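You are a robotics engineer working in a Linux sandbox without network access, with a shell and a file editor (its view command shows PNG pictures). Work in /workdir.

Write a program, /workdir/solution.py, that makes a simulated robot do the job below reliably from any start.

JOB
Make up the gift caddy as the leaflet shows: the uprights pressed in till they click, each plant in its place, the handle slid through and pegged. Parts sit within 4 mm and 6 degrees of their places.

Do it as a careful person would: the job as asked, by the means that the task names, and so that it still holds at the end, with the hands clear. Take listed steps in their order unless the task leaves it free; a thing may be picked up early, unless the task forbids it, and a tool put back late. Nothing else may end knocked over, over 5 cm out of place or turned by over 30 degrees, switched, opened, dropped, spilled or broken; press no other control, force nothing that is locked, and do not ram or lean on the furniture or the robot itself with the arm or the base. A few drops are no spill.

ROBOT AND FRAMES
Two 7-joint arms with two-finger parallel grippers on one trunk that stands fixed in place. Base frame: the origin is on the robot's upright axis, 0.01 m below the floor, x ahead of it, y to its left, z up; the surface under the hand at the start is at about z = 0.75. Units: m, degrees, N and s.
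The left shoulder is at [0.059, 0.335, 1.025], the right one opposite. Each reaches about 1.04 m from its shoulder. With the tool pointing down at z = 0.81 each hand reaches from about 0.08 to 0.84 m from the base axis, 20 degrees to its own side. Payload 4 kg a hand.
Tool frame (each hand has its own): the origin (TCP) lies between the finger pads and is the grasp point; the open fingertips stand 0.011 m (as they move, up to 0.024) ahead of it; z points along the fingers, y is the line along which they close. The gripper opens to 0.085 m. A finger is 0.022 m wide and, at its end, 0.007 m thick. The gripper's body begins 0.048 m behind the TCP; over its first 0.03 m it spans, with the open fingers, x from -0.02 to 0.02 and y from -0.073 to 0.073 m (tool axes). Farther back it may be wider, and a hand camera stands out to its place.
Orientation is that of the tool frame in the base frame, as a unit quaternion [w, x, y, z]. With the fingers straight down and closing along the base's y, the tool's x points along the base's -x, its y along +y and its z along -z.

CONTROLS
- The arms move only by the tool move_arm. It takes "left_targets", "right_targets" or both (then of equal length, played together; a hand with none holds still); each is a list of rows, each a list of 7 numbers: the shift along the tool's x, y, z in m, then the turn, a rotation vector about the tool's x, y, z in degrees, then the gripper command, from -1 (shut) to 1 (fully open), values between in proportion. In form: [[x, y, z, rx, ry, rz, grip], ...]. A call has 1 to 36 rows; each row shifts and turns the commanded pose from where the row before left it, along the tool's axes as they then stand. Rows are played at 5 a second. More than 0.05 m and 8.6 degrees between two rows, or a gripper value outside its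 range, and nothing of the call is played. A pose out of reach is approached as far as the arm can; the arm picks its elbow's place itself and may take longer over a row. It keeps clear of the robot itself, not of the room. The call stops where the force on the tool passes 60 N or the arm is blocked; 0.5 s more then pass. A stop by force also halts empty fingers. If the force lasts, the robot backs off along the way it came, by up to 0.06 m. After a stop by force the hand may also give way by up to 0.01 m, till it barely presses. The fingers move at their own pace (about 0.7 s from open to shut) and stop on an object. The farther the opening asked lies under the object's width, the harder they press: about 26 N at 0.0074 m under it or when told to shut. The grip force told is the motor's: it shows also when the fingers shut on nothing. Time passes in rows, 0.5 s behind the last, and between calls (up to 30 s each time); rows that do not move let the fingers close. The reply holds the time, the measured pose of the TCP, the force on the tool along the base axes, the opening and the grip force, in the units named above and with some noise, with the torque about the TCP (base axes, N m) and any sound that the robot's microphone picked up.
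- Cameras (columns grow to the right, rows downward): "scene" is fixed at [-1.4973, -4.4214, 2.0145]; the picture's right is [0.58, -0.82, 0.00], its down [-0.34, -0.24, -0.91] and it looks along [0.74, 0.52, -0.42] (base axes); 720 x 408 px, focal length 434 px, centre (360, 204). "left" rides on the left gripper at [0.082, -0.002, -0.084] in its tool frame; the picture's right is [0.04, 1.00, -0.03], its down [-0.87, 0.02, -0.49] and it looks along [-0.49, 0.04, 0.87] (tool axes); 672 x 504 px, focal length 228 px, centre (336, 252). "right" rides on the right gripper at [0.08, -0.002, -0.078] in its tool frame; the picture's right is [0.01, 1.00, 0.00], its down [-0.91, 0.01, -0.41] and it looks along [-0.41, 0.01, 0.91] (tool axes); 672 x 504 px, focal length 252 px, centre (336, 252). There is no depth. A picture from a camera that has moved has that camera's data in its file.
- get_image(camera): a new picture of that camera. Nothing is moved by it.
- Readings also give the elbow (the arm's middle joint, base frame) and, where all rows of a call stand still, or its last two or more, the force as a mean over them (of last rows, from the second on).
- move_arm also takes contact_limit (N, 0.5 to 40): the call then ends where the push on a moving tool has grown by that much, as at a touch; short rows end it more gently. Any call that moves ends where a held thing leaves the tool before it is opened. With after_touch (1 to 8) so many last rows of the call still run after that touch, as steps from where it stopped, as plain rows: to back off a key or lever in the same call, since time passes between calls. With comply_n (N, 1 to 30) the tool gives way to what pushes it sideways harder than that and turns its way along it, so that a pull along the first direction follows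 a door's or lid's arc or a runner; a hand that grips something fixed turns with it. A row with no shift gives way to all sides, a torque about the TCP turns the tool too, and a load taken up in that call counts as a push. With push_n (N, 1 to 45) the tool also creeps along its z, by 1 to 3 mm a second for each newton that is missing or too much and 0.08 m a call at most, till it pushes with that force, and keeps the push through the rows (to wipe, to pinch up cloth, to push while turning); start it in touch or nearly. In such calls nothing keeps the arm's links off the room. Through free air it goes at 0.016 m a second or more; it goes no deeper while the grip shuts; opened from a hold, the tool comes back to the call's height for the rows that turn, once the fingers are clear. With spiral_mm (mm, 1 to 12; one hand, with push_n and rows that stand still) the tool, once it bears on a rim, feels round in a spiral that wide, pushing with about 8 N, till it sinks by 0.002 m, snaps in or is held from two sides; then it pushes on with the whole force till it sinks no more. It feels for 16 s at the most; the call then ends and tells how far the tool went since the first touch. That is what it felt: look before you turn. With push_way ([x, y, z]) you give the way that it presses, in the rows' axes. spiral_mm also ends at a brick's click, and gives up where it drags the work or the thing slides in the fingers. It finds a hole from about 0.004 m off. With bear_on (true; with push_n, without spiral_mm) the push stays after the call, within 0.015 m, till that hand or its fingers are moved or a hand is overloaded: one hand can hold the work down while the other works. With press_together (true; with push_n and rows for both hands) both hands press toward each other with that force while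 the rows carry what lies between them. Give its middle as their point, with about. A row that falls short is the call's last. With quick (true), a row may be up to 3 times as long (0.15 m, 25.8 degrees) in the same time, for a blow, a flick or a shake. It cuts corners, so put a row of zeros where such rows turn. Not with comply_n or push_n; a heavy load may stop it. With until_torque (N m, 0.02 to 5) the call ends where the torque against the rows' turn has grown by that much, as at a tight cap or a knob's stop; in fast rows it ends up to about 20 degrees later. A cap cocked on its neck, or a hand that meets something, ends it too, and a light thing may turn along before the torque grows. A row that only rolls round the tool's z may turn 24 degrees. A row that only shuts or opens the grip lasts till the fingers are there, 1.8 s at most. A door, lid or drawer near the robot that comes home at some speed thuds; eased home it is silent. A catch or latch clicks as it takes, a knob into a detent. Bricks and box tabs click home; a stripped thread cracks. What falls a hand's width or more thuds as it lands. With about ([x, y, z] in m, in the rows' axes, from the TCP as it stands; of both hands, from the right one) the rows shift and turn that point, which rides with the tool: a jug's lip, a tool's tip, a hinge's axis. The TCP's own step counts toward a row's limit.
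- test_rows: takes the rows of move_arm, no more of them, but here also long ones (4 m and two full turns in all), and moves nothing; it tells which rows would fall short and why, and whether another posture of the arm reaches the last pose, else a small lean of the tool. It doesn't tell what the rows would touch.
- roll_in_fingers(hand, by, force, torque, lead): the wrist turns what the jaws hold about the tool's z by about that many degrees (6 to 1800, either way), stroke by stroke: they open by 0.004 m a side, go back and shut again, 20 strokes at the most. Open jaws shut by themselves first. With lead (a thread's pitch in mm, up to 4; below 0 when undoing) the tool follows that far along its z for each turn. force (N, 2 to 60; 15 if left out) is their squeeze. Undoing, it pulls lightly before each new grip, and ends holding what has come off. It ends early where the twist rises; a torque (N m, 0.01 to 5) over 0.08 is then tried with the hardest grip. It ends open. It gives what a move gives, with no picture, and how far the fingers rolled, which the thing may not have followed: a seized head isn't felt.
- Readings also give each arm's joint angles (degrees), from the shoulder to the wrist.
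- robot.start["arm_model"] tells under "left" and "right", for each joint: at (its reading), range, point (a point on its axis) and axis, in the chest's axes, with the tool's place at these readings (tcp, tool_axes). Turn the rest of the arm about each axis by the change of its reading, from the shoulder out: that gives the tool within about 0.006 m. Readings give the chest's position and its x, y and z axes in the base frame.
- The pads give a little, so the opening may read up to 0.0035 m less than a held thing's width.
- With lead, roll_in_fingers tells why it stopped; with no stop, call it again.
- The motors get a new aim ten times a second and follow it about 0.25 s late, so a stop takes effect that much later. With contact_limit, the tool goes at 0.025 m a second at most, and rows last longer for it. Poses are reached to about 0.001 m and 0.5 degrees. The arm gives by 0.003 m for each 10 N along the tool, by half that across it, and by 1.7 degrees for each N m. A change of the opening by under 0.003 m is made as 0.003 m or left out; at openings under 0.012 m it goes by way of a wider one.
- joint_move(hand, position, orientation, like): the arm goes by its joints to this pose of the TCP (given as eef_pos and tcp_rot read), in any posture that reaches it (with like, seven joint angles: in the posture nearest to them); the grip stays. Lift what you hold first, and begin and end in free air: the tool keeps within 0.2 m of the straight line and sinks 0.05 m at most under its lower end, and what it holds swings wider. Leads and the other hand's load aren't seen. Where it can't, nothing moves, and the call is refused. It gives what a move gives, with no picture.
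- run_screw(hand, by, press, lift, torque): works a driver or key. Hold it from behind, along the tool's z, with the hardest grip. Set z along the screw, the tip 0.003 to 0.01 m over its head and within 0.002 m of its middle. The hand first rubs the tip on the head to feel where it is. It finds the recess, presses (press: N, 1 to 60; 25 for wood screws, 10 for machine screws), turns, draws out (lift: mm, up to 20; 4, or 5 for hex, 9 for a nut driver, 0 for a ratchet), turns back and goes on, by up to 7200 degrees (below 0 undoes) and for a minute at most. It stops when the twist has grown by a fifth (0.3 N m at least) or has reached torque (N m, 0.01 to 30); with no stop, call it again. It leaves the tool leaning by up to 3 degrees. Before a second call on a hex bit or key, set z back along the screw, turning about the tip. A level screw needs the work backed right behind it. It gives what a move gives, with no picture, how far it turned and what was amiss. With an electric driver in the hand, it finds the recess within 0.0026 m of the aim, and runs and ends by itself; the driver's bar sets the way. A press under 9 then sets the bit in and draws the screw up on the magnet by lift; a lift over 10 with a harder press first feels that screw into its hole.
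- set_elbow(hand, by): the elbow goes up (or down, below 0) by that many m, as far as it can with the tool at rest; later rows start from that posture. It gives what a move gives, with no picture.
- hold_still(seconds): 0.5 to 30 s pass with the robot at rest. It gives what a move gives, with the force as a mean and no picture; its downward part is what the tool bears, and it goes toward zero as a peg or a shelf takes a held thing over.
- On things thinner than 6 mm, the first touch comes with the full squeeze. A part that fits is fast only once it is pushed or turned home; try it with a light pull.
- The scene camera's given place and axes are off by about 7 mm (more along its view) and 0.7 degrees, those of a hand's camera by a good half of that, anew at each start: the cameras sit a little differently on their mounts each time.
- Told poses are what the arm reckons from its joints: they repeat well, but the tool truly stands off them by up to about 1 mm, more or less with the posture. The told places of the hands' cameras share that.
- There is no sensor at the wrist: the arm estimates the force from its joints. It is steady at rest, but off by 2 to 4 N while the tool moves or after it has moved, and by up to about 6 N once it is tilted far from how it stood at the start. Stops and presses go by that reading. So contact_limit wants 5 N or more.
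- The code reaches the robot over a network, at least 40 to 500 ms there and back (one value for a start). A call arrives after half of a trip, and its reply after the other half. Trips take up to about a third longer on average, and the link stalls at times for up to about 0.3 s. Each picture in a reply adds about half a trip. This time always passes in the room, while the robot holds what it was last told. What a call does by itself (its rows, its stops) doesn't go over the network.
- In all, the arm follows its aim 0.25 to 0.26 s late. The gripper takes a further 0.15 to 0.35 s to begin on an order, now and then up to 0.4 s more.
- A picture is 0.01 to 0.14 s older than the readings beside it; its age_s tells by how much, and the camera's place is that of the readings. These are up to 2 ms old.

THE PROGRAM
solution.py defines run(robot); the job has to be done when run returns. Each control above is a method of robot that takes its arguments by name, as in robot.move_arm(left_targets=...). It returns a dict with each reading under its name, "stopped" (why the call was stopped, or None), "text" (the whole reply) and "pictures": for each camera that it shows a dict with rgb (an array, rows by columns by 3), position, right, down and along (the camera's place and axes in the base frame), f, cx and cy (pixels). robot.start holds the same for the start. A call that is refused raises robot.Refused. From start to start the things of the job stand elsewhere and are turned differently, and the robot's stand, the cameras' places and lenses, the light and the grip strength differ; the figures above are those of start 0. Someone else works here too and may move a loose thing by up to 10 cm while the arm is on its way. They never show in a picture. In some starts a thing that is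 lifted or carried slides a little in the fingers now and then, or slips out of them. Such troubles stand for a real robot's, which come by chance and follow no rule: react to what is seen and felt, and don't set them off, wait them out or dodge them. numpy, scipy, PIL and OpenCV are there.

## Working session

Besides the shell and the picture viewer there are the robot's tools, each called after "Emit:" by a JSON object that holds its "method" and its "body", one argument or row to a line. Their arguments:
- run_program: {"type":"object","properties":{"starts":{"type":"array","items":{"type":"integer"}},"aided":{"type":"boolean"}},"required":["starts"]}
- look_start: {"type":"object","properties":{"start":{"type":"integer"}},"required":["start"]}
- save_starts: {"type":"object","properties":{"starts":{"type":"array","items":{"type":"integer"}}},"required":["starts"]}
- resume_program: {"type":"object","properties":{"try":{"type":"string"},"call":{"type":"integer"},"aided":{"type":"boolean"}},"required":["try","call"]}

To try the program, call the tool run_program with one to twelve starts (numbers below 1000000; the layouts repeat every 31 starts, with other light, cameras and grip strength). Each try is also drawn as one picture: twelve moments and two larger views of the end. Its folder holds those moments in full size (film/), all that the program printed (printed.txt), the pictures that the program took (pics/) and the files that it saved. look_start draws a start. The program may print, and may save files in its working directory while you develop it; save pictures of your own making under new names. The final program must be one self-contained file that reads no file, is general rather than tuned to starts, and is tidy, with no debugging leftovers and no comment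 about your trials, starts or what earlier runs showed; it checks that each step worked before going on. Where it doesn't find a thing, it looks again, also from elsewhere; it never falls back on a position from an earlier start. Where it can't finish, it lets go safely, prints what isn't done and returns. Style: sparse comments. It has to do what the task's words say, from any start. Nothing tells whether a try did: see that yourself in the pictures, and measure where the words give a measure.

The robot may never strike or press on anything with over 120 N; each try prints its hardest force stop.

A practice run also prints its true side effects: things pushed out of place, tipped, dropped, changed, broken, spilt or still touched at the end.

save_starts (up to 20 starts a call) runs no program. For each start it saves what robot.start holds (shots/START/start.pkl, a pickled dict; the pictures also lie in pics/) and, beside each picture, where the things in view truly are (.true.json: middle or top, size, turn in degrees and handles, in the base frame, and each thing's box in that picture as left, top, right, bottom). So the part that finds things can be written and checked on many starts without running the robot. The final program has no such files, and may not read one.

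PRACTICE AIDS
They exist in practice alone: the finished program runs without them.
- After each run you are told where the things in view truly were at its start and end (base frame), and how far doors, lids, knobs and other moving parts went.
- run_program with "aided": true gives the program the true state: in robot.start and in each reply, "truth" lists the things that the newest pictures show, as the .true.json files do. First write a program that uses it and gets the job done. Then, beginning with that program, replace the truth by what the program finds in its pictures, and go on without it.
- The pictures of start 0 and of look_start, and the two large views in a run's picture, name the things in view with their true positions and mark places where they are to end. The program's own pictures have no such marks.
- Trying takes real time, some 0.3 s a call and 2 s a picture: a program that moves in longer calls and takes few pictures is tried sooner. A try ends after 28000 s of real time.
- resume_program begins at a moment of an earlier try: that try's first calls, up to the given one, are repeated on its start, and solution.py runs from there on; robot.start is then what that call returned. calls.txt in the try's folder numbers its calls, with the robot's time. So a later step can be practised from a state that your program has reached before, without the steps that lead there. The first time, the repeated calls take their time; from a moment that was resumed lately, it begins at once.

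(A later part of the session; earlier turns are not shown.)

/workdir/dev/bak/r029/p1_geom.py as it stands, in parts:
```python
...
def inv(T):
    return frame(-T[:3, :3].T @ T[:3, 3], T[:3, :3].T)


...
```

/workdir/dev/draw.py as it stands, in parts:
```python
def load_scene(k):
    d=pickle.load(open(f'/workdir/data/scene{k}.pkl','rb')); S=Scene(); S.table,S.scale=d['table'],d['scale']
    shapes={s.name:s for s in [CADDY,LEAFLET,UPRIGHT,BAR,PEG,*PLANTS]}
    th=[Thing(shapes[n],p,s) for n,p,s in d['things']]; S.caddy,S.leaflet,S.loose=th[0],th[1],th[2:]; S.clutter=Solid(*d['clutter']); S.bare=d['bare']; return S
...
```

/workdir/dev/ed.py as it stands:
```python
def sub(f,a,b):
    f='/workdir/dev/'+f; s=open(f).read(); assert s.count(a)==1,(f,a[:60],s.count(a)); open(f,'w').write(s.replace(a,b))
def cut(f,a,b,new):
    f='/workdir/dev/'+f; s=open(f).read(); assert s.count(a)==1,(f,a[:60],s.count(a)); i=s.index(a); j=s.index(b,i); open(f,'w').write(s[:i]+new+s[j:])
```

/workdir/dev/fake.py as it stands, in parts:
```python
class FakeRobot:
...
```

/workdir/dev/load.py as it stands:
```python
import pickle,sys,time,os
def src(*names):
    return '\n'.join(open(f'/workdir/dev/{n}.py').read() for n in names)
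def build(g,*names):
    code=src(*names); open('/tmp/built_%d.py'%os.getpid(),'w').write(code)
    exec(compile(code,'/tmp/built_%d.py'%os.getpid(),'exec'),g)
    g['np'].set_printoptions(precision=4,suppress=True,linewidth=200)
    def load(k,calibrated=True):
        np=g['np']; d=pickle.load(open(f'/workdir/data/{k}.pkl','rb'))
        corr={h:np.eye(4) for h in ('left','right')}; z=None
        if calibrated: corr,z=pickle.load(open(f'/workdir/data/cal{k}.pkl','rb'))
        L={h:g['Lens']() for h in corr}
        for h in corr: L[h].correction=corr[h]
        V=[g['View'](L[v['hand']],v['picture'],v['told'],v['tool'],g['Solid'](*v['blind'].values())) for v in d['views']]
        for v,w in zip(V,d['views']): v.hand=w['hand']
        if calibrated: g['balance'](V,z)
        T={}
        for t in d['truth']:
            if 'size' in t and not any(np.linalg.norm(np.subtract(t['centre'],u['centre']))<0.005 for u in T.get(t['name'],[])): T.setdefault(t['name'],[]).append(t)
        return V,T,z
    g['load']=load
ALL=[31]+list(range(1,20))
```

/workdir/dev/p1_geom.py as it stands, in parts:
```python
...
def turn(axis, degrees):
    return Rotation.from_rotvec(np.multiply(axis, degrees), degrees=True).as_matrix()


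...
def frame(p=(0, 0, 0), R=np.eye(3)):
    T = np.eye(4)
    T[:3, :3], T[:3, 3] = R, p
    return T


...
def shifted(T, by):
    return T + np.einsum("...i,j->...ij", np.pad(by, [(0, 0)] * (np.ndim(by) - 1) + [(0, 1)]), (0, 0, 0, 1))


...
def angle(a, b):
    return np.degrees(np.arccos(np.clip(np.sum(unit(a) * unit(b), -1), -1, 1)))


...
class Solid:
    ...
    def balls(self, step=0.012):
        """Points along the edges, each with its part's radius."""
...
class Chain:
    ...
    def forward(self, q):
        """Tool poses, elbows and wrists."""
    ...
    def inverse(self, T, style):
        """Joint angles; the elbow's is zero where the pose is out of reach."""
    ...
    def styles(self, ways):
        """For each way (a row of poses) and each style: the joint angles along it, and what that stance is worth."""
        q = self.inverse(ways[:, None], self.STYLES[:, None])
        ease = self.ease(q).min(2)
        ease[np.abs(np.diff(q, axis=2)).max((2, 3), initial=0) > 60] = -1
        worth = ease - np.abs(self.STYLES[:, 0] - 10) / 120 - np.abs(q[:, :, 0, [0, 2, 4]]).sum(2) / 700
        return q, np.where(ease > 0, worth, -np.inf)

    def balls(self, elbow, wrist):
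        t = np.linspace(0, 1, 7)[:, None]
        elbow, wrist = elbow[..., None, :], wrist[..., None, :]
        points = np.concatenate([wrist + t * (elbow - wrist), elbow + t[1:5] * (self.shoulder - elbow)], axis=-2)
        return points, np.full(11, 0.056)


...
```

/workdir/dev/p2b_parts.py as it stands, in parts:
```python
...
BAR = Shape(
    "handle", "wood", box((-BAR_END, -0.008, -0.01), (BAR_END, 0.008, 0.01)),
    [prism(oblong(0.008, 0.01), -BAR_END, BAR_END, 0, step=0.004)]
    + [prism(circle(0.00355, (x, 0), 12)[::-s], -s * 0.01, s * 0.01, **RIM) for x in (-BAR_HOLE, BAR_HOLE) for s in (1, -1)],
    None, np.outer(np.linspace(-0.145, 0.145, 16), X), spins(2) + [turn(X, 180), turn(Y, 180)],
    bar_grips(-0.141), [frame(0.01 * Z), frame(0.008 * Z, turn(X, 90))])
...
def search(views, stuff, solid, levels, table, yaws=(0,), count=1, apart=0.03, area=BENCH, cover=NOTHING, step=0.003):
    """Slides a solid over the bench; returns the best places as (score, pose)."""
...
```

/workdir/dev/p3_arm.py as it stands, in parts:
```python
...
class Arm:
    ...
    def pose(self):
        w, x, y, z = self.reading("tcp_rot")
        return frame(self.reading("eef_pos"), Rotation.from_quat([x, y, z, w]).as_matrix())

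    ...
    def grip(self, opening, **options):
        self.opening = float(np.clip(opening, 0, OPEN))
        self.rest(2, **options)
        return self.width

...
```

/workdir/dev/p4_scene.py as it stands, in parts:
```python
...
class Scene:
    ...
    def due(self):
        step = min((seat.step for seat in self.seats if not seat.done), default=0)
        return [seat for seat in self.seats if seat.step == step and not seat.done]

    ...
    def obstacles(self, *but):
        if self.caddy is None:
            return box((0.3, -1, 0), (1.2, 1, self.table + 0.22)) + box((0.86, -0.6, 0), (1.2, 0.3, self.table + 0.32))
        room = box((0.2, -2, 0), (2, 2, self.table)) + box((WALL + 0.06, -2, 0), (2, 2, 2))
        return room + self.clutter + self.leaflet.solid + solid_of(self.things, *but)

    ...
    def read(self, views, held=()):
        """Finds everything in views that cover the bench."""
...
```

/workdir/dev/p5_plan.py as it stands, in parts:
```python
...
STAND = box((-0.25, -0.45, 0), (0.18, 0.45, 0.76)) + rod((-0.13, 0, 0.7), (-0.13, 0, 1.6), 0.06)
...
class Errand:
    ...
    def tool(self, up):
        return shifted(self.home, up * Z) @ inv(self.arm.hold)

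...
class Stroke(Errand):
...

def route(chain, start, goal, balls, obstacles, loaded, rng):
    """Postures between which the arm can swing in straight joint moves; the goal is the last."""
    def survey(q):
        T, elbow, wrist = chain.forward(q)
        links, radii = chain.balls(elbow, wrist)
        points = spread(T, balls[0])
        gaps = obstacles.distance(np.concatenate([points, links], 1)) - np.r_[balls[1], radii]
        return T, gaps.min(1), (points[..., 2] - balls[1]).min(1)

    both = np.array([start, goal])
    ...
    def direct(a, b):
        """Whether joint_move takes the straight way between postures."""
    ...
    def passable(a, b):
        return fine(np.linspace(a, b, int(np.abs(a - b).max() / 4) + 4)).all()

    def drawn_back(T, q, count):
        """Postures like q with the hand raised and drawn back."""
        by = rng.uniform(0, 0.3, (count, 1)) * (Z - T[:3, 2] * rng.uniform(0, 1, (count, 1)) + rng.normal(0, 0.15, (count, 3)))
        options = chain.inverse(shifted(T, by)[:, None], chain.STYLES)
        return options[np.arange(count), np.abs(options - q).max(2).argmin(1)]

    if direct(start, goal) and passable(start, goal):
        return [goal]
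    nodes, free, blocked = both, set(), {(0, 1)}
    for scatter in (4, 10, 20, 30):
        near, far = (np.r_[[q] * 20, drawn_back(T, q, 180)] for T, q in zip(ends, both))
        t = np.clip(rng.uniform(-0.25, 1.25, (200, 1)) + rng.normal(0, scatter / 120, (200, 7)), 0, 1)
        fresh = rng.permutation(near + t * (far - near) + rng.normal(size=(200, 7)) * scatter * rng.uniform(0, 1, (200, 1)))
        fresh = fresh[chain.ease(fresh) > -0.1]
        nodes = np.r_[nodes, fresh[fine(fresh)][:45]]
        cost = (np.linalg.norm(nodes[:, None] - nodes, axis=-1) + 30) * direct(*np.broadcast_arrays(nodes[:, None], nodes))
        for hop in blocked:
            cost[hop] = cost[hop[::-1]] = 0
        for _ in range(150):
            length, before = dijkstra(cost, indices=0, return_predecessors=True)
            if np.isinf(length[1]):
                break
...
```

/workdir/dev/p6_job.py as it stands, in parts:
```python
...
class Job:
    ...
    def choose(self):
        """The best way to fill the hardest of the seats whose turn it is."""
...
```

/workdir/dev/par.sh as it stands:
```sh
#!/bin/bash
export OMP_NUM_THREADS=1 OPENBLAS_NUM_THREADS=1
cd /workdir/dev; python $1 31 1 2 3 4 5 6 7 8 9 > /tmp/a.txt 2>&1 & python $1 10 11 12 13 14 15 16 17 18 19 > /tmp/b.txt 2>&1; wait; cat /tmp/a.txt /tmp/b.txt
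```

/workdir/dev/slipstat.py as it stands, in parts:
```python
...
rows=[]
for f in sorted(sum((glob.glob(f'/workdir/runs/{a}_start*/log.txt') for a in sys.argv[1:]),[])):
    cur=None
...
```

```bash
cd /workdir; grep -HE "in hand (upright|handle|peg)" runs/02[789]*/log.txt runs/033*/log.txt | sed 's/runs\///; s/\/log.txt//' | awk '{match($0,/d \[[^]]*\]/); split(substr($0,RSTART+3,RLENGTH-4),e," "); match($0,/\] \[[^]]*\]/); split(substr($0,RSTART+3,RLENGTH-4),r," "); if (sqrt(e[1]^2+e[2]^2+e[3]^2)>4.5 || sqrt(r[1]^2+r[2]^2+r[3]^2)>3.5) print}' | cut -c1-130; echo; for f in runs/02[89]*/log.txt runs/033*/log.txt; do awk -v f=${f:5:11} '/PLAN/{p=($0~/heather|cyclamen/); s=$0; sub(/.*short /,"",s); s+=0; l=$0; sub(/.*lean /,"",l); l+=0} p&&/ grip /{g=$4" "$6} p&&/ down /{ if ($4-s>3) print f,$1,"lean",l,"short",s,"down",$4,"grip",g} p&&/in hand/{print f,l,$0}' $f; done | cut -c1-130 | grep -v 029_start36
```

```text
027_start2:58 140 in hand upright q0.90 d [2.6 -0.9 -5.8] [-0.5 -1.5 -0.0] err [-1.5 -0.5 -0.9] tilt 2
027_start2:526 1035 in hand peg q0.81 d [-0.8 -0.1 5.0] [0.5 1.5 -0.0] err [-1.6 -1.1 2.3] tilt 1
027_start9:411 776 in hand handle q0.92 d [1.0 0.6 -8.8] [2.9 -0.3 0.0] err [-0.4 0.8 -0.5] tilt 3
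028_start10:101 205 in hand upright q0.95 d [2.8 0.3 -14.9] [-0.1 -0.2 0.1] err [0.6 1.9 0.4] tilt 0
028_start15:331 547 in hand handle q0.71 d [1.5 13.0 -0.5] [-0.3 -0.1 0.4] err [2.8 12.6 1.6] tilt 0
028_start15:348 586 in hand handle q0.78 d [-4.1 -11.9 -0.6] [0.1 0.1 0.5] err [-0.1 0.3 0.3] tilt 0
028_start16:588 1173 in hand handle q0.75 d [0.3 -0.3 -11.1] [-2.5 0.4 -0.0] err [0.2 0.4 -2.8] tilt 3
028_start18:331 579 in hand handle q0.87 d [0.9 0.4 -10.5] [5.0 0.4 0.2] err [0.6 -0.6 0.3] tilt 5
029_start13:328 604 in hand handle q0.86 d [-0.3 -0.7 -7.4] [-3.1 1.0 0.1] err [-0.0 -0.5 0.4] tilt 3
029_start35:108 223 in hand upright q0.80 d [-5.8 2.5 -0.6] [1.1 2.3 0.1] err [-0.7 -0.0 -0.7] tilt 3
033_start41:550 980 in hand peg q0.71 d [0.0 -1.4 -0.3] [-4.0 -0.5 0.0] err [-0.5 0.6 0.6] tilt 1

028_start10 50 154 289 in hand purple heather q0.79 d [0.8 -1.4 -0.7] [-1.0 -0.5 0.1] err [1.0 1.1 -0.1] tilt 1
028_start10 36 292 499 in hand white heather q0.72 d [-0.3 -0.5 -1.7] [-2.6 -0.5 -0.3] err [1.4 4.2 -0.5] tilt 0
028_start10 36 331 565 in hand purple heather q0.81 d [-0.3 7.4 1.0] [3.8 -0.0 0.4] err [-0.9 1.5 1.4] tilt 0
028_start11 206 lean 0 short 0 down 11.25 grip 49.6 29.6
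028_start11 0 213 390 in hand white heather q0.82 d [-1.0 -2.4 -0.3] [-0.1 1.0 -0.0] err [1.1 1.3 0.5] tilt 0
028_start11 221 lean 0 short 0 down 12.37 grip 49.6 29.6
028_start11 0 225 405 in hand white heather q0.87 d [0.2 0.2 -0.2] [-0.2 -0.5 -0.0] err [0.4 1.4 1.0] tilt 1
028_start11 232 lean 0 short 0 down 11.63 grip 49.6 29.6
028_start11 0 236 418 in hand white heather q0.82 d [0.0 0.3 0.1] [-0.1 -0.2 -0.0] err [0.7 2.3 0.6] tilt 1
028_start11 243 lean 0 short 0 down 11.53 grip 49.6 29.6
028_start11 0 247 432 in hand white heather q0.65 d [0.8 2.5 2.1] [-2.1 -1.0 -0.0] err [0.2 6.5 2.3] tilt 1
028_start11 0 258 458 in hand white heather q0.79 d [-1.0 -1.9 -2.6] [3.2 -1.2 -0.0] err [-0.2 0.7 0.1] tilt 3
028_start11 24 358 637 in hand purple heather q0.79 d [3.4 -2.5 -1.9] [-2.0 -1.4 -0.7] err [-0.1 0.6 -0.6] tilt 0
028_start13 173 lean 0 short 0 down 7.22 grip 51.4 18.2
028_start15 50 202 340 in hand purple heather q0.88 d [-0.1 -2.5 0.1] [-0.3 -0.7 0.8] err [-0.1 -0.4 1.6] tilt 0
028_start16 50 265 496 in hand purple heather q0.91 d [1.0 -1.8 0.8] [0.5 -1.1 1.3] err [-1.4 -1.6 0.9] tilt 0
028_start16 -12 304 560 in hand purple heather q0.86 d [-0.0 0.3 -1.2] [1.5 -0.4 0.3] err [0.1 -1.3 -0.1] tilt 0
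028_start16 36 407 760 in hand white heather q0.83 d [1.4 0.4 0.5] [-0.5 0.0 -0.2] err [-0.1 0.6 0.5] tilt 0
028_start16 -12 551 1102 in hand red cyclamen q0.68 d [-4.9 -4.4 -2.3] [-3.8 4.1 -1.0] err [0.2 0.2 0.1] tilt 4
028_start18 206 lean 0 short 0 down 5.41 grip 49.9 17.4
028_start19 36 142 263 in hand white heather q0.68 d [-1.4 -0.4 1.5] [-0.5 -0.5 -0.4] err [0.7 1.5 0.6] tilt 1
028_start19 181 lean 24 short 0 down 5.127 grip 48.8 25.4
028_start19 24 212 375 in hand purple heather q0.95 d [2.3 -1.6 -0.8] [-0.7 -1.1 0.0] err [0.0 -2.0 -1.7] tilt 0
028_start19 36 280 482 in hand white heather q0.84 d [-1.4 -1.2 0.7] [0.8 -0.2 0.5] err [-0.3 0.0 -0.1] tilt 1
028_start3/ 36 170 305 in hand red cyclamen q0.93 d [-0.8 -1.0 -0.9] [-0.5 -0.2 -0.2] err [-1.2 -1.1 -0.4] tilt 0
028_start3/ 50 210 372 in hand white heather q0.80 d [-2.4 -0.6 -1.4] [-1.2 0.9 0.6] err [0.8 0.7 -1.2] tilt 0
028_start3/ 36 310 525 in hand white heather q0.93 d [-0.7 -0.7 -1.2] [0.6 0.0 0.1] err [-1.0 -1.6 -0.6] tilt 0
028_start31 145 lean 12 short 16 down 26.68 grip 53.6 17.8
028_start31 12 152 267 in hand white heather q0.79 d [-0.5 -1.4 0.4] [0.4 -0.6 0.2] err [-1.6 -0.1 -0.2] tilt 0
028_start31 160 lean 12 short 16 down 27.95 grip 53.6 17.8
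028_start31 12 164 279 in hand white heather q0.77 d [-0.0 0.3 -0.1] [0.9 0.1 0.2] err [-0.8 -0.6 -1.0] tilt 0
028_start31 171 lean 12 short 16 down 28.36 grip 53.6 17.8
028_start31 12 175 290 in hand white heather q0.83 d [0.1 0.3 -0.1] [-0.1 -0.2 0.0] err [-1.4 -1.0 -1.1] tilt 1
028_start31 182 lean 12 short 16 down 28.25 grip 53.6 17.8
028_start31 12 186 301 in hand white heather q0.86 d [0.2 0.4 0.1] [1.3 -0.1 0.3] err [-1.5 -1.6 -0.7] tilt 1
028_start31 12 198 344 in hand white heather q0.87 d [-0.4 -0.6 0.5] [0.0 1.5 -0.3] err [-0.5 -1.4 0.5] tilt 2
028_start31 36 275 507 in hand white heather q0.97 d [-1.3 -0.4 0.4] [-0.1 -0.6 -0.4] err [0.1 0.2 0.2] tilt 0
028_start31 36 345 622 in hand purple heather q0.80 d [1.3 -2.0 1.3] [-0.3 -0.5 0.3] err [-2.0 -0.8 0.7] tilt 0
028_start31 417 lean 0 short 0 down 9.246 grip 48.7 16.3
028_start31 0 423 757 in hand purple heather q0.78 d [-2.9 -0.7 1.3] [1.3 0.5 -0.0] err [-1.9 -1.0 0.1] tilt 1
028_start31 431 lean 0 short 0 down 10.99 grip 48.7 16.3
028_start31 0 435 770 in hand purple heather q0.78 d [-0.6 0.4 -0.0] [-0.9 0.6 -0.0] err [-1.4 -0.4 0.0] tilt 2
028_start31 442 lean 0 short 0 down 10.03 grip 48.7 16.3
028_start31 0 446 783 in hand purple heather q0.75 d [0.0 -0.2 -0.2] [-0.1 -0.0 -0.0] err [-0.9 -0.5 0.3] tilt 1
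028_start31 453 lean 0 short 0 down 9.723 grip 48.7 16.3
028_start31 0 457 796 in hand purple heather q0.85 d [0.1 -0.1 -0.1] [-0.2 -0.1 -0.0] err [-1.0 0.5 -0.1] tilt 1
028_start31 0 466 819 in hand purple heather q0.88 d [0.1 -0.2 0.1] [0.1 0.3 -0.0] err [-0.8 0.4 0.2] tilt 1
028_start4/ 36 200 397 in hand white heather q0.93 d [-1.2 -1.1 0.2] [-0.1 -0.9 -0.6] err [0.5 2.0 -0.5] tilt 0
028_start4/ 50 270 511 in hand purple heather q0.83 d [-0.9 -2.4 -1.8] [1.2 0.4 -0.4] err [2.3 -2.7 -2.3] tilt 0
028_start4/ 80 369 665 in hand white heather q0.74 d [-1.3 0.5 0.2] [0.1 0.6 -2.4] err [0.4 1.1 -0.7] tilt 2
028_start7/ 36 208 444 in hand white heather q0.87 d [-1.0 -0.2 0.3] [-1.1 -0.4 -0.6] err [-0.2 0.8 -0.6] tilt 1
028_start7/ 50 341 671 in hand purple heather q0.81 d [-2.4 0.3 0.0] [0.2 -0.3 -0.3] err [-1.7 1.2 0.4] tilt 0
029_start11 206 lean 0 short 0 down 33.49 grip 52 29.1
029_start11 0 213 394 in hand red cyclamen q0.65 d [-5.6 -4.3 -17.4] [-5.8 3.2 0.1] err [1.8 2.8 -16.2] tilt 7
029_start11 24 313 568 in hand purple heather q0.72 d [2.4 -1.9 -1.6] [-1.7 -1.1 -0.6] err [-0.3 0.5 -0.6] tilt 0
029_start14 36 298 587 in hand purple heather q0.76 d [0.9 -2.0 -1.4] [-1.7 -0.5 -0.3] err [-0.8 0.5 -0.3] tilt 0
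029_start15 50 203 352 in hand purple heather q0.88 d [0.0 -2.7 -0.0] [-0.2 -0.7 0.9] err [0.8 0.1 0.9] tilt 0
029_start31 65 143 265 in hand white heather q0.90 d [-1.7 -0.5 -0.3] [-0.8 0.9 0.5] err [-0.1 1.6 -0.5] tilt 0
029_start31 36 215 388 in hand purple heather q0.82 d [1.0 -2.1 1.3] [-0.6 -0.4 0.1] err [-1.8 -0.5 0.6] tilt 0
029_start31 291 lean -12 short 0 down 32.19 grip 46.8 23.8
029_start31 -12 297 521 in hand purple heather q0.69 d [7.6 1.1 1.1] [0.2 -4.8 -0.8] err [-0.6 0.6 -1.3] tilt 5
029_start32 36 142 266 in hand white heather q0.81 d [-1.8 -1.1 -1.9] [-0.7 0.1 0.2] err [0.7 1.2 -1.2] tilt 0
029_start32 36 306 515 in hand white heather q0.67 d [-2.3 -3.1 -0.4] [0.8 1.4 -0.9] err [0.8 -0.8 0.6] tilt 1
029_start35 24 160 310 in hand white heather q0.79 d [2.0 -4.7 -2.0] [-0.7 -4.4 -1.7] err [1.5 -1.7 -1.0] tilt 5
029_start35 50 230 433 in hand purple heather q0.83 d [0.0 -2.0 -0.9] [1.0 -0.2 0.3] err [2.2 -1.5 -2.2] tilt 1
029_start39 -12 231 384 in hand red cyclamen q0.73 d [-1.1 -3.3 -3.1] [-3.9 0.5 -0.8] err [-0.9 -0.4 -0.3] tilt 4
029_start7/ 36 208 451 in hand white heather q0.79 d [1.4 -3.4 -5.0] [-2.5 -0.5 -0.9] err [2.0 -0.3 -5.2] tilt 1
029_start7/ -50 310 632 in hand purple heather q0.62 d [-0.3 2.6 -1.8] [2.9 -2.8 0.2] err [-1.9 -1.1 -1.7] tilt 0
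033_start34 36 168 333 in hand red cyclamen q0.88 d [0.9 -2.0 -1.2] [0.2 0.5 -0.1] err [1.3 -3.4 -0.9] tilt 0
033_start34 50 209 415 in hand white heather q0.89 d [-2.6 -2.3 0.8] [-0.3 0.1 0.0] err [0.9 0.2 -1.0] tilt 0
033_start34 24 279 537 in hand purple heather q0.63 d [-5.5 1.1 -2.6] [1.8 2.4 1.3] err [-0.2 -1.8 -0.8] tilt 5
033_start34 36 316 610 in hand white heather q0.83 d [-1.0 1.4 0.5] [0.7 0.1 0.1] err [-1.3 0.2 0.6] tilt 0
033_start37 24 199 408 in hand red cyclamen q0.82 d [2.2 5.1 -2.4] [3.2 -1.1 1.3] err [-1.4 -0.2 1.3] tilt 7
033_start37 205 lean 24 short 0 down 3.001 grip 53.3 25.5
033_start37 36 298 629 in hand white heather q0.72 d [-0.1 1.6 -0.7] [0.6 -0.4 -0.5] err [-1.0 -0.9 -0.3] tilt 0
033_start37 110 432 870 in hand white heather q0.95 d [-0.9 2.1 -1.2] [-1.0 2.1 -0.0] err [-1.6 3.6 -2.0] tilt 86
033_start37 65 509 1056 in hand white heather q0.81 d [-0.7 2.7 -2.0] [3.7 -0.2 -0.4] err [1.1 -0.5 -0.5] tilt 3
033_start38 36 209 496 in hand white heather q0.86 d [0.6 -0.6 0.4] [-1.0 -1.1 -1.0] err [0.1 -0.6 -0.1] tilt 2
033_start38 50 375 866 in hand purple heather q0.71 d [-3.2 3.9 0.6] [0.9 1.0 1.5] err [-0.9 1.6 -0.1] tilt 2
033_start40 50 305 638 in hand purple heather q0.67 d [-1.1 0.1 -0.3] [0.0 0.2 0.2] err [0.7 0.6 -0.1] tilt 0
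033_start41 50 137 245 in hand purple heather q0.64 d [1.7 -0.7 -1.2] [0.2 -0.1 0.1] err [1.8 1.0 -1.0] tilt 0
033_start41 36 239 407 in hand white heather q0.72 d [-1.2 -0.5 0.2] [-0.8 0.2 -0.5] err [0.1 1.1 0.6] tilt 1
033_start41 343 lean -36 short 0 down 35.47 grip 54.7 18.1
033_start41 -36 349 606 in hand red cyclamen q0.42 d [8.6 -7.9 4.0] [-3.4 -4.6 1.1] err [-1.3 -4.8 3.8] tilt 5
033_start41 357 lean -36 short 0 down 39.29 grip 54.7 18.1
033_start41 -36 361 620 in hand red cyclamen q0.70 d [1.0 11.3 -3.3] [6.3 -0.3 2.1] err [-0.2 -0.2 0.2] tilt 6
033_start41 36 461 806 in hand purple heather q0.74 d [-1.2 3.9 1.4] [4.1 0.2 0.6] err [-1.2 0.1 1.0] tilt 0
033_start41 469 lean 36 short 0 down 4.173 grip 53.2 24
033_start45 36 207 439 in hand red cyclamen q1.00 d [-0.1 -0.9 0.6] [-1.1 0.1 -0.8] err [-0.9 -0.1 0.0] tilt 0
033_start45 50 307 615 in hand white heather q0.77 d [-6.8 5.0 -1.8] [5.0 5.5 -0.0] err [-0.1 0.8 -0.0] tilt 8
033_start45 80 378 746 in hand red cyclamen q0.82 d [-0.5 -2.5 -2.1] [-1.0 2.3 1.1] err [-0.6 1.5 0.0] tilt 3
033_start48 297 lean 0 short 0 down 8.844 grip 42.5 29.2
033_start50 36 140 267 in hand white heather q0.84 d [-1.9 -1.6 -0.6] [-1.1 0.6 0.4] err [0.9 0.4 0.4] tilt 0
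033_start50 24 210 377 in hand purple heather q0.89 d [0.7 -3.1 -1.0] [-1.4 -0.8 -0.3] err [0.2 -1.8 -0.0] tilt 0
033_start50 36 279 481 in hand white heather q0.71 d [4.5 -1.2 -1.6] [-0.0 -1.4 0.8] err [-0.2 1.7 -1.2] tilt 1
033_start66 50 322 628 in hand purple heather q0.88 d [-0.8 0.2 0.1] [0.3 -0.9 1.1] err [-1.5 -0.2 0.5] tilt 0
033_start66 36 359 697 in hand purple heather q0.93 d [-2.9 2.3 -3.7] [0.9 1.8 1.0] err [-0.6 1.3 0.0] tilt 2
```

```bash
cd /workdir; ls dev/*.py | tr '\n' ' '; ls -d runs/01[6-9]* runs/02[0-2]* | tr '\n' ' '; for f in runs/022*/; do echo $f; ls $f | tr '\n' ' '; done | head -4; head -c 1500 runs/022_start1/printed.txt
```

```text
dev/ba.py dev/debug.py dev/draw.py dev/e1.py dev/e10.py dev/e11.py dev/e12.py dev/e13.py dev/e2.py dev/e3.py dev/e4.py dev/e5.py dev/e6.py dev/e7.py dev/e8.py dev/e9.py dev/ed.py dev/fake.py dev/load.py dev/m2.py dev/meas.py dev/mont.py dev/moved.py dev/p1_geom.py dev/p2_vision.py dev/p2b_parts.py dev/p3_arm.py dev/p4_scene.py dev/p5_plan.py dev/p6_job.py dev/pegstat.py dev/show.py dev/slipstat.py dev/t1.py dev/t_a.py dev/t_b.py dev/t_cal.py dev/t_col.py dev/t_find.py dev/t_find2.py dev/t_fing.py dev/t_fing2.py dev/t_fing3.py dev/t_mask.py dev/t_peg.py dev/t_plan.py dev/t_plant.py dev/t_q.py dev/t_route.py dev/t_scene.py dev/t_seq.py dev/t_sift.py dev/t_slice.py dev/t_stray.py dev/t_why.py dev/tab.py dev/tl.py dev/x_base.py dev/x_slide.py runs/016_start1 runs/017_start1 runs/018_start1 runs/018_start8 runs/019_start1 runs/019_start5 runs/019_start8 runs/019_start9 runs/020_start1 runs/021_start1 runs/022_start1 runs/022_start5 runs/022_start8 runs/022_start9 runs/022_start1/
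calls.txt film.png log.txt printed.txt solution.py runs/022_start5/
calls.txt film.png log.txt printed.txt solution.py runs/022_start8/
calls.txt film.png log.txt printed.txt solution.py runs/022_start9/
ok
```

```bash
cd /workdir; n=$(grep -n "^def run" runs/022_start1/solution.py | tail -1 | cut -d: -f1); tail -n +$n runs/022_start1/solution.py | head -70; head -c 1800 runs/022_start1/log.txt; wc -l runs/022_start*/log.txt
```

```text
def run(robot):
    job=Job(robot); S=job.scene; _D['rig']=job.rig
    for arm in job.arms: arm.shift((1.1-arm.pose[2,3])*Z)
    job.survey(); L,R=job.arms; job.park(R)
    rng=np.random.default_rng(int(S.table*1e5))
    def tr(p):
        T=[t for t in job.rig.reply['truth'] if 'mini' in t['name']]
        return min(T,key=lambda t:dist(t['centre'][:2],p[:2])) if T else None
    n=0
    for rep in range(4):
      for plant in [t for t in S.loose if t.shape in PLANTS]:
        mode=['bed','shut','bedshut'][(n+rep)%3]; n+=1
        lean=rng.choice([0,12,-12,24,-24,36,-36]); g=next(g for g in plant.shape.grips if g.lean==lean)
        poses=plant.pose@np.array(plant.shape.turns)@g.pose(plant.scale)
        way,style,q,worth=stances(L,np.stack([shifted(poses,0.15*Z),poses],1),pick_opening(g,plant.scale),S.obstacles(plant)+STAND)
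        if not len(way): continue
        k=rng.integers(min(len(way),40)); goal=poses[way[k]]
        try: job.travel(L,shifted(goal,0.15*Z),q[k])
        except Trouble: continue
        L.grip(pick_opening(g,plant.scale)); L.snap(); t0=tr(plant.pose[:3,3])
        if not t0 or t0['tilt']>5: continue
        d=np.r_[t0['centre'][:2]-plant.pose[:2,3],0]; plant.pose=shifted(plant.pose,d); goal=shifted(goal,d)
        L.line(goal,0.02); W=[]
        def w(): W.append(L.width*1000)
        def snug():
            for _ in range(6):
                if L.squeeze>11 and L.width-L.opening>0.0035: break
                L.grip(min(L.width,L.opening+0.003)-0.0062 if L.squeeze>11 else L.opening-0.0055)
        if mode=='bed': L.grip(g.width*plant.scale); snug()
        else: L.grip(0.0)
        w(); F=0
        if 'bed' in mode:
            for _ in range(2):
                L.shift(-0.003*Z,0.002,loaded=True); F=max(F,L.force[2]); L.shift(0.003*Z,loaded=True)
                if mode=='bed': snug()
                w()
        t1=tr(plant.pose[:3,3]); h=L.aim; why=L.shift(0.03*Z,0.008); w()
        for _ in range(3):
            why=why or L.play([shifted(h,0.03*Z+0.012*np.array(v))@frame(R=turn(Z,a)) for v,a in (((1,0,0),4),((0,1,1),0),((-1,0,0),-4),((0,-1,1),0),((0,0,0),0))]*3); w()
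        t2=tr(plant.pose[:3,3])
        note('T',mode,plant.shape.name,lean,np.array(W),'F',F,'tilt',t1['tilt'],t2['tilt'],'slip',30-(t2['centre'][2]-t1['centre'][2])*1000,'turn',t0.get('yaw'),t2.get('yaw'),'LOST' if why else '')
        if not why: L.line(h,0.008)
        L.grip(pick_opening(g,plant.scale)); L.shift(0.15*Z,0.025)
    print('ok')
60 137 T bed purple heather 12 [51.5 51.5 51.5 51.5 51.5 51.5 51.5] F 7.6 tilt 0 1 slip -1 turn -22 -20 
72 165 T shut purple heather -24 [46.5 46.5 46.5 46.5 46.5] F 0 tilt 4 4 slip 8.527e-14 turn -16 -18 
90 201 T bed red cyclamen 12 [53.6 53.6 53.6 53.6 53.6 53.6 53.6] F 6.7 tilt 0 0 slip 1 turn 125 125 
102 226 T shut red cyclamen -24 [50.8 48.1 46.0 46.0 46.0] F 0 tilt 1 14 slip 27 turn 52 54 
119 257 T bedshut white heather 12 [46.0 46.0 46.0 46.0 46.0 46.0 46.0] F 4.9 tilt 0 0 slip 1 turn -165 -167 
132 288  * move_arm stopped in row 7 (left hand): the held thing left the tool; the commanded pose is now the measured one None
132 288 T shut purple heather -36 [46.5 46.5 46.5 46.5 32.9] F 0 tilt 0 83 slip 70 turn -20 -43 LOST
147 317 T bedshut purple heather -36 [48.8 48.8 48.8 48.8 48.8 48.8 48.8] F 3.6 tilt 0 0 slip 8.527e-14 turn -18 -18 
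164 346 T bed white heather -36 [52.4 52.4 52.4 52.4 52.4 52.4 52.4] F 3.5 tilt 0 1 slip 1 turn -145 -145 
177 379 T shut red cyclamen 0 [48.3 48.3 48.3 48.3 48.3] F 0 tilt 2 2 slip 8.527e-14 turn 125 126 
193 413 T bedshut red cyclamen 12 [44.4 44.9 44.9 44.9 44.9 44.9 44.9] F 10.4 tilt 0 1 slip 1 turn 51 47 
211 444 T bed white heather 24 [46.0 46.0 46.0 46.0 46.0 45.3 45.3] F 6.2 tilt 0 4 slip 3 turn -167 -176 
232 492 T bed purple heather 36 [51.5 51.5 51.5 51.5 51.5 51.5 51.5] F 5.7 tilt 0 0 slip -1 turn -18 -19 
245 521  * move_arm stopped in row 3 (left hand): the held thing left the tool; the commanded pose is now the measured one None
245 521 T shut white heather -24 [53.1 53.1 53.1 52.9 0.0] F 0 tilt 0 1 slip 30 turn -145 -135 LOST
261 553 T bedshut red cyclamen -36 [46.0 46.0 46.0 46.0 46.0 46.0 45.3] F 7.4 tilt 2 4 slip 1 turn 126 134 
279 591 T bed red cyclamen -12 [53.6 53.6 53.6 53.6 53.6 53.6 53.6] F 5.9 tilt 0    24 runs/022_start1/log.txt
   24 runs/022_start5/log.txt
   24 runs/022_start8/log.txt
   37 runs/022_start9/log.txt
  109 total
```

```bash
cd /workdir; for f in runs/022_start*/log.txt runs/02[01]_start*/log.txt runs/019_start*/log.txt; do echo -n "${f:5:11} "; awk '/ T /{ s=$0; sub(/.*slip /,"",s); s+=0; printf "%s%s ", substr($4,1,1) (($4=="bedshut")?"s":""), ($0~/LOST/)?"!!":(s>4?"~" int(s):"")}' $f; echo; done; cd dev; python - <<'EOF'
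import sys; sys.argv=['x','027','028','029','033']
import io,contextlib
with contextlib.redirect_stdout(io.StringIO()): exec(open('slipstat.py').read())
for run in sorted({r['run'] for r in rows},key=lambda r:(int(r[9:])%31,r)):
    R=[r for r in rows if r['run']==run]
    print(int(run[9:])%31,run,''.join((r['name'][0].upper()+'!' if r['slip'] else r['name'][0]) for r in R)[:40],len(R))
EOF
```

```text
022_start1/ b s b s~27 bs s!! bs b s bs b b s!! bs b s!! bs b s bs!! 
022_start5/ b s bs b s bs s bs b s bs b bs b s bs b s b s bs b s bs 
022_start8/ b s bs b s bs s bs b s~5 bs b bs b s bs b s b bs b s bs 
022_start9/ b s bs b!! s s bs!! b s bs bs b s bs!! b b s!! bs b s bs 
020_start1/ 
021_start1/ 
019_start1/ 
019_start5/ 
019_start8/ 
019_start9/ 
0 027_start31 uuwprprwwwwwwwwwwwwwwwwwwwwwwwwwwwwwwwww 88
0 028_start31 uuwwrpwprhpp 12
0 029_start31 uuwrpwprhpp 11
1 027_start1 uuwrppW!wrhpp 12
1 029_start32 uuwrprpwhpp 11
2 027_start2 uupwrpwrrhpp 12
2 029_start33 uurwpwprhpp 11
2 033_start64 uurwpwprhpp 11
3 027_start3 uuwprrwppwpwwpppwwppwppwwpppwpwpwwwwpppp 88
3 028_start3 uuprwrpwhpp 11
3 033_start34 uuprwrpwhpp 11
4 028_start4 uuW!wrpprwwH!hppp 15
4 029_start35 uuwrpprwhpp 11
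4 033_start66 uuwrP!P!pprW!ww 12
5 029_start36 uuW!wwprprW!wwhpP!p 16
5 033_start67 uuW!wprpwrhpp 12
6 027_start6 uurpwwrphpp 11
6 033_start37 uuR!rW!wpprwwwhpp 15
7 027_start7 uuwprrpwpppppppppwwwppwwwppwppppwpwppwww 87
7 028_start7 uuuwrprpwhhhhh 14
7 029_start7 uuuwrppwrrhpp 13
7 033_start38 uuuwrpP!pW!r 10
8 029_start39 uupwrrwphpp 11
9 027_start9 uuwprpwrH!hppp 13
9 033_start40 uurpwwrphpp 11
10 028_start10 uuprwrwphpp 11
10 033_start41 uuprwwR!rP!phpp 13
11 028_start11 uurpwrwphpphhhh 15
11 029_start11 uupwrwrphpp 11
12 027_start12 uuwrpwrphpp 11
12 029_start43 uuwrprpwhpp 11
13 028_start13 uurwppwrhpp 11
13 029_start13 uurwppwrhpp 11
14 028_start14 uuR!rpW!rr 8
14 029_start14 uurpwrwphpph 12
14 033_start45 uuR!rpwwprrhpp 13
15 028_start15 uuwrpprwhpp 11
15 029_start15 uuwrpprwhpp 11
16 028_start16 uuwrP!ppW!wR!rhhpp 15
16 033_start47 uuwrppwrhpp 11
17 027_start17 uuwrpprW!whpp 12
17 033_start48 uuwprprwhpp 11
18 028_start18 uurpwwrphpp 11
19 027_start19 uuwrpprwwwwwwwwwwwwwwwwwwwwwwwwwwwwwwwww 79
19 028_start19 uuwrprwphpp 11
19 033_start50 uuwrprwphpp 11
```

```bash
cd /workdir/dev; cat > fall.py <<'EOF'
import glob,re,sys,pickle,numpy as np
for f in sorted(sum((glob.glob(f'/workdir/runs/{a}_start*/log.txt') for a in sys.argv[1:]),[])):
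    L=open(f).read().splitlines()
    if not any('slipped' in l for l in L): continue
    D=pickle.load(open(f.replace('log.txt','views.pkl'),'rb'))
    def plants(ds):
        out=[]
        for d in ds:
            for t in d['truth'] or []:
                if 'mini' in t['name'] and 'centre' in t and not any(np.linalg.norm(np.subtract(t['centre'],u['centre']))<0.01 for u in out): out.append(t)
        return out
    for i,l in enumerate(L):
        if 'PLAN' in l: plan=l
        if 'slipped' in l and ('heather' in l or 'cycl' in l):
            n=int(l.split()[0]); after=[d for d in D if d['n']>n][:13]; b=[d for d in D if d['n']<n][-1]
            known=[p[:2,3] for nm,p,s in b['things'] if 'heather' in nm or 'cycl' in nm]+[p[:2,3] for p,_ in b['seats'] if p is not None]
            xy=np.array(re.search(r'\[(.*?)\]',plan)[1].split(),float)
            print(f.split('/')[3],n,L[i-1].split()[3][:5],re.search(r'row \d+|$',L[i-1])[0],xy.round(),[(t['name'][5],(np.array(t['centre'])*1000).round().tolist(),t['tilt']) for t in plants(after) if t['tilt']>5 or min(np.linalg.norm(k-t['centre'][:2]) for k in known)>0.008])
EOF
python fall.py 027 028 029 033; awk '$1>=416' ../runs/033_start66/log.txt | grep -v "check\|off\|found" | cut -c1-150
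```

```text
027_start1 296 move_ row 4 [699. 144.] []
028_start14 134 move_ row 5 [546.  50.] [('c', [272.0, 62.0, 40.0], 71)]
028_start14 260 joint  [561. -71.] [('h', [558.0, 46.0, 771.0], 83), ('c', [272.0, 61.0, 40.0], 71)]
028_start16 197 joint  [620.  92.] [('h', [595.0, 187.0, 766.0], 83)]
028_start16 337 move_ row 4 [466. 289.] [('h', [483.0, 286.0, 805.0], 0)]
028_start16 437 move_ row 4 [824. 110.] [('c', [794.0, 224.0, 765.0], 83)]
028_start4 132 move_ row 4 [571. 119.] [('h', [682.0, 117.0, 771.0], 83)]
029_start36 137 joint  [555.  19.] [('h', [450.0, -277.0, 798.0], 89)]
029_start36 533 move_ row 4 [573. 161.] [('h', [565.0, 34.0, 762.0], 83), ('h', [598.0, -92.0, 817.0], 47)]
033_start37 231 move_ row 4 [646.  13.] [('h', [812.0, 76.0, 761.0], 83)]
033_start38 302 move_ row 4 [777. 185.] [('h', [785.0, 200.0, 805.0], 0)]
033_start38 409 joint  [607. 158.] [('h', [911.0, 31.0, 763.0], 83)]
033_start41 269 move_ row 4 [882. 237.] [('c', [876.0, 243.0, 809.0], 0)]
033_start41 391 move_ row 4 [546. 281.] [('h', [553.0, 294.0, 821.0], 0)]
033_start45 136 joint  [547.  51.] [('h', [597.0, 34.0, 770.0], 83), ('c', [695.0, -53.0, 770.0], 83)]
033_start66 193 move_ row 4 [598. 227.] [('h', [603.0, 217.0, 812.0], 0)]
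033_start66 255 move_ row 4 [685. 237.] [('h', [583.0, 144.0, 772.0], 83)]
033_start66 420 move_  [466. 332.] [('h', [255.0, -337.0, 31.0], 83)]
033_start67 128 move_ row 4 [554.  19.] [('h', [546.0, 20.0, 803.0], 0)]
416 779 grip 52.5 52.23 17.1
419 785  * joint_move stopped (left hand): the held thing left the tool; the commanded pose is now the measured  thud [(45.4, 0.1)]
420 787  * move_arm None thud [(45.4, 0.0)]
420 787 TROUBLE the white heather slipped out of the fingers
464 872 askew white heather 0.9019 0.4756
464 872 TROUBLE the white heather: out of reach
507 987 stray white heather q1.00 d [0.0 0.0 0.0] [0.0 0.0 0.0] err [-55.2 -21.1 43.7] tilt 0
507 987 PLAN left white heather [745.7 -50.2] w53 lean -12 short 0 worth 2.4 None
515 1029 feel False 0.3354 [-1.7 -0.9 -2.0]
525 1041 grip 24.3 52.23 0.1
525 1041 TROUBLE the fingers didn't close on the white heather
570 1135 stray white heather q1.00 d [0.0 0.0 0.0] [0.0 0.0 0.0] err [-44.4 50.8 45.6] tilt 0
570 1135 PLAN right white heather [694.7 -135.5] w53 lean -12 short 0 worth 4.6 seat [68.0 -44.0 6.0]
579 1187 feel False 0.2191 [-0.4 0.6 -0.7]
589 1199 grip 24.3 52.23 0.1
589 1199 TROUBLE the fingers didn't close on the white heather
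606 1224 TROUBLE no way for the right hand
632 1273 TROUBLE the white heather: out of reach
633 1308 END cpu 301.1 11111110000
```

```bash
cd /workdir/dev; python - <<'EOF'
from ed import *
sub('p5_plan.py','''def route(chain, start, goal, balls, obstacles, loaded, rng):
    """Postures between which the arm can swing in straight joint moves; the goal is the last."""''',
'''def route(chain, start, goal, balls, obstacles, loaded, rng, levels=()):
    """Postures between which the arm can swing in straight joint moves; the goal is the last.
    With `levels`, the load keeps to these heights."""''')
cut('p5_plan.py','''    def drawn_back(T, q, count):''','''        fresh = fresh[chain.ease''','''    def moved(q, by):
        """Postures like q with the hand shifted."""
        options = chain.inverse(shifted(chain.forward(q)[0], by)[:, None], chain.STYLES)
        return options[np.arange(len(by)), np.abs(options - q[..., None, :]).max(2).argmin(1)]

    def overhead(scatter):
        by = rng.uniform(0, 0.3, (2, 180, 1)) * (Z - ends[:, None, :3, 2] * rng.uniform(0, 1, (2, 180, 1)) + rng.normal(0, 0.15, (2, 180, 3)))
        near, far = (np.r_[[q] * 20, moved(q, back)] for q, back in zip(both, by))
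        t = np.clip(rng.uniform(-0.25, 1.25, (200, 1)) + rng.normal(0, scatter / 120, (200, 7)), 0, 1)
        return near + t * (far - near) + rng.normal(size=(200, 7)) * scatter * rng.uniform(0, 1, (200, 1))

    def aside(scatter):
        q = start + np.clip(rng.uniform(-0.25, 1.25, (200, 1)), 0, 1) * (goal - start)
        return moved(q, np.c_[rng.normal(0, 0.08 + scatter / 500, (200, 2)), rng.choice(levels, 200) - survey(q)[2]])

    if direct(start, goal) and passable(start, goal):
        return [goal]
    nodes, free, blocked = both, set(), {(0, 1)}
    for scatter in (4, 10, 20, 30):
        fresh = rng.permutation(aside(scatter) if levels else overhead(scatter))
''')
EOF
sed -n '/^class Chain/,$p' p1_geom.py; cat fake.py; cat > t_low.py <<'EOF'
from load import *
build(globals(),'p1_geom','p2_vision','p2b_parts','p3_arm','p4_scene','p5_plan','p6_job','draw','fake')
cv2.setNumThreads(1)
for k in ([int(a) for a in sys.argv[1:]] or ALL):
    R=FakeRobot(); J=Job(R); S=J.scene=load_scene(k%100); S.caddy.pose=S.caddy.like(frame(R=turn(Z,-90))); out=[k]; T=0
    while S.due[0].shape is not BAR:
        e=J.choose(); th=e.thing; arm=e.arm
        if th.shape in PLANTS:
            th.pose=th.pose@e.pick_turn; arm.hold=inv(e.grip.pose(th.scale)); arm.held=th
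            def like(T,j):
                q=arm.chain.styles(T[None,None])[0][0,:,0]; return q[np.abs(q-j).max(1).argmin()]
            a=like(shifted(th.pose@inv(arm.hold),0.03*Z),e.pick_joints); b=like(e.tool(e.mouth+0.033),e.joints); t0=time.time()
            r=route(arm.chain,a,b,arm.balls(),S.obstacles(th)+STAND,True,J.rng,(S.table+0.033,S.table+0.073)); T+=time.time()-t0
            if r:
                Q=np.concatenate([np.linspace(u,v,10) for u,v in zip([a]+r,r)]); P=arm.chain.forward(Q)[0]@arm.hold
                out.append('%d:%d/%d/%d°'%(len(r),(P[:,2,3].mean()-S.table)*1000,(P[:,2,3].max()-S.table)*1000,angle(P[:,:3,2],Z).max()))
            else: out.append('--%d'%np.abs(a-b).max())
            arm.held=None
        th.pose=e.home
        if e.seat: S.loose.remove(th); e.seat.part=th; e.seat.done=True
    print(*out,'%.0fs'%T,flush=True)
EOF
timeout 570 ./par.sh t_low.py
```

```text
class Chain:
    """An arm as a ball shoulder, an elbow and a ball wrist. A style is (elbow swivel, wrist branch)."""
    STYLES = np.array(list(itertools.product((-35, -20, -5, 10, 25, 40, 55, 70), (1, -1))), float)

    def __init__(self, side, shoulder):
        self.side, self.shoulder = side, shoulder

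    def forward(self, q):
        """Tool poses, elbows and wrists."""
        q, s = np.moveaxis(np.asarray(q, float), -1, 0), self.side
        upper = zyz(-s * q[0], q[1], s * q[2])
        fore = upper @ zyz(0.0, q[3], 0.0)
        R = fore @ zyz(s * q[4], q[5], s * q[6]) @ FLANGE
        elbow = self.shoulder + UPPER_ARM * upper[..., 2]
        wrist = elbow + FOREARM * fore[..., 2]
        T = np.zeros(R.shape[:-2] + (4, 4))
        T[..., :3, :3], T[..., :3, 3], T[..., 3, 3] = R, wrist + WRIST_TO_TCP * R[..., 2], 1
        return T, elbow, wrist

    def inverse(self, T, style):
        """Joint angles; the elbow's is zero where the pose is out of reach."""
        reach = T[..., :3, 3] - WRIST_TO_TCP * T[..., :3, 2] - self.shoulder
        d = np.clip(np.linalg.norm(reach, axis=-1, keepdims=True), 0.12, UPPER_ARM + FOREARM - 1e-6)
        u, swivel = unit(reach), np.radians(style[..., :1])
        up = unit(Z - u * u[..., 2:])
        out = np.cos(swivel) * up + np.sin(swivel) * self.side * np.cross(up, u)
        along = (UPPER_ARM ** 2 - FOREARM ** 2 + d ** 2) / (2 * d)
        z = (u * along + out * np.sqrt(np.maximum(UPPER_ARM ** 2 - along ** 2, 0))) / UPPER_ARM
        y = np.cross(out, u)
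        upper = np.stack([np.cross(y, z), y, z], -1)
        j4 = np.degrees(np.arccos((d[..., 0] ** 2 - UPPER_ARM ** 2 - FOREARM ** 2) / (2 * UPPER_ARM * FOREARM)))
        j1, j2, j3 = zyz_angles(upper, 1)
        fore = upper @ zyz(0.0, j4, 0.0)
        j5, j6, j7 = zyz_angles(np.swapaxes(fore, -1, -2) @ T[..., :3, :3] @ FLANGE, style[..., 1])
        s = self.side
        return np.stack(np.broadcast_arrays(-s * j1, j2, s * j3, j4, s * j5, j6, s * j7), -1)

    def ease(self, q):
        """1 for a posture well clear of the joints' ends and of lock-ups, below 0 for one that won't do."""
        room = (np.minimum(q - JOINT_LOW, JOINT_HIGH - q) - (10, 5, 10, 6, 10, 4, 10)) / (25, 20, 25, 20, 25, 12, 25)
        locks = (np.abs(q[..., [1, 5]]) - 10) / 14
        return np.minimum(np.minimum(room.min(-1), locks.min(-1)), 1.0)

    def styles(self, ways):
        """For each way (a row of poses) and each style: the joint angles along it, and what that stance is worth."""
        q = self.inverse(ways[:, None], self.STYLES[:, None])
        ease = self.ease(q).min(2)
        ease[np.abs(np.diff(q, axis=2)).max((2, 3), initial=0) > 60] = -1
        worth = ease - np.abs(self.STYLES[:, 0] - 10) / 120 - np.abs(q[:, :, 0, [0, 2, 4]]).sum(2) / 700
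        return q, np.where(ease > 0, worth, -np.inf)

    def balls(self, elbow, wrist):
        t = np.linspace(0, 1, 7)[:, None]
        elbow, wrist = elbow[..., None, :], wrist[..., None, :]
        points = np.concatenate([wrist + t * (elbow - wrist), elbow + t[1:5] * (self.shoulder - elbow)], axis=-2)
        return points, np.full(11, 0.056)


def blend(A, B, step=0.04, degrees=7.0):
    """Poses on the straight way from A (left out) to B."""
    spin = rotvec(A[:3, :3].T @ B[:3, :3])
    n = int(max(dist(A[:3, 3], B[:3, 3]) / step, dist(spin) / degrees)) + 1
    t = np.arange(1, n + 1)[:, None] / n
    poses = np.tile(np.eye(4), (n, 1, 1))
    poses[:, :3, :3] = A[:3, :3] @ Rotation.from_rotvec(t * spin, degrees=True).as_matrix()
    poses[:, :3, 3] = A[:3, 3] + t * (B[:3, 3] - A[:3, 3])
    return poses
class FakeRobot:
    class Refused(Exception): pass
    def __init__(s,k=1):
        s.start=pickle.load(open('/workdir/shots/1/start.pkl','rb')); s.chains={h:Chain(SIDE[h],np.array([.059,.333*SIDE[h],1.025])) for h in HANDS}; s.hops=0
    def state(s,h,q):
        T,e,_=s.chains[h].forward(q); x,y,z,w=Rotation.from_matrix(T[:3,:3]).as_quat()
        return {'stopped':None,h+'_eef_pos':T[:3,3],h+'_tcp_rot':[w,x,y,z],h+'_joint angles':q,h+'_elbow':e}
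    def joint_move(s,hand,position,orientation,like): s.hops+=1; return s.state(hand,like)
31 --44 3:66/74/0° --41 --30 2:62/74/0° --19 21s
1 --44 --20 3:66/74/0° 2:64/73/0° 3:67/78/1° --35 21s
2 --26 3:66/74/0° 2:61/74/2° --28 --68 --40 23s
3 2:61/75/1° --30 --37 2:63/74/0° 3:51/74/0° 3:65/77/12° 12s
4 3:65/73/0° 3:65/73/0° 3:67/81/3° 2:62/73/0° 3:65/73/1° 2:59/73/3° 4s
5 --16 --48 --36 --28 --34 --33 31s
6 --38 2:62/75/0° --31 --28 --46 --65 28s
7 --26 --29 --23 --58 2:63/74/4° 2:31/34/3° --23 25s
8 2:62/73/2° --129 --53 --51 --41 2:60/74/0° 21s
9 --29 --115 --15 3:65/75/2° --33 --65 24s
10 --51 --16 3:66/75/0° 3:64/75/4° --44 3:53/76/0° 16s
11 --39 --24 --32 2:61/74/4° --22 --65 26s
12 --33 --37 2:62/73/0° 2:42/70/0° 1:51/70/0° 2:57/73/14° 11s
13 --40 3:66/75/0° --57 --41 2:63/74/8° --61 23s
14 --30 --64 --25 --63 --41 --58 31s
15 2:63/75/0° 3:66/76/10° --27 3:66/74/0° --40 3:65/74/2° 18s
16 3:66/74/0° --40 --96 3:52/74/0° 2:61/74/4° --81 18s
17 --36 --36 2:60/73/1° 2:60/73/1° 2:62/73/0° 2:61/73/0° 11s
18 --39 3:64/73/1° --22 2:62/73/0° 3:65/75/3° 3:64/74/9° 13s
19 --35 --16 --58 --73 --68 3:63/73/5° 24s
```

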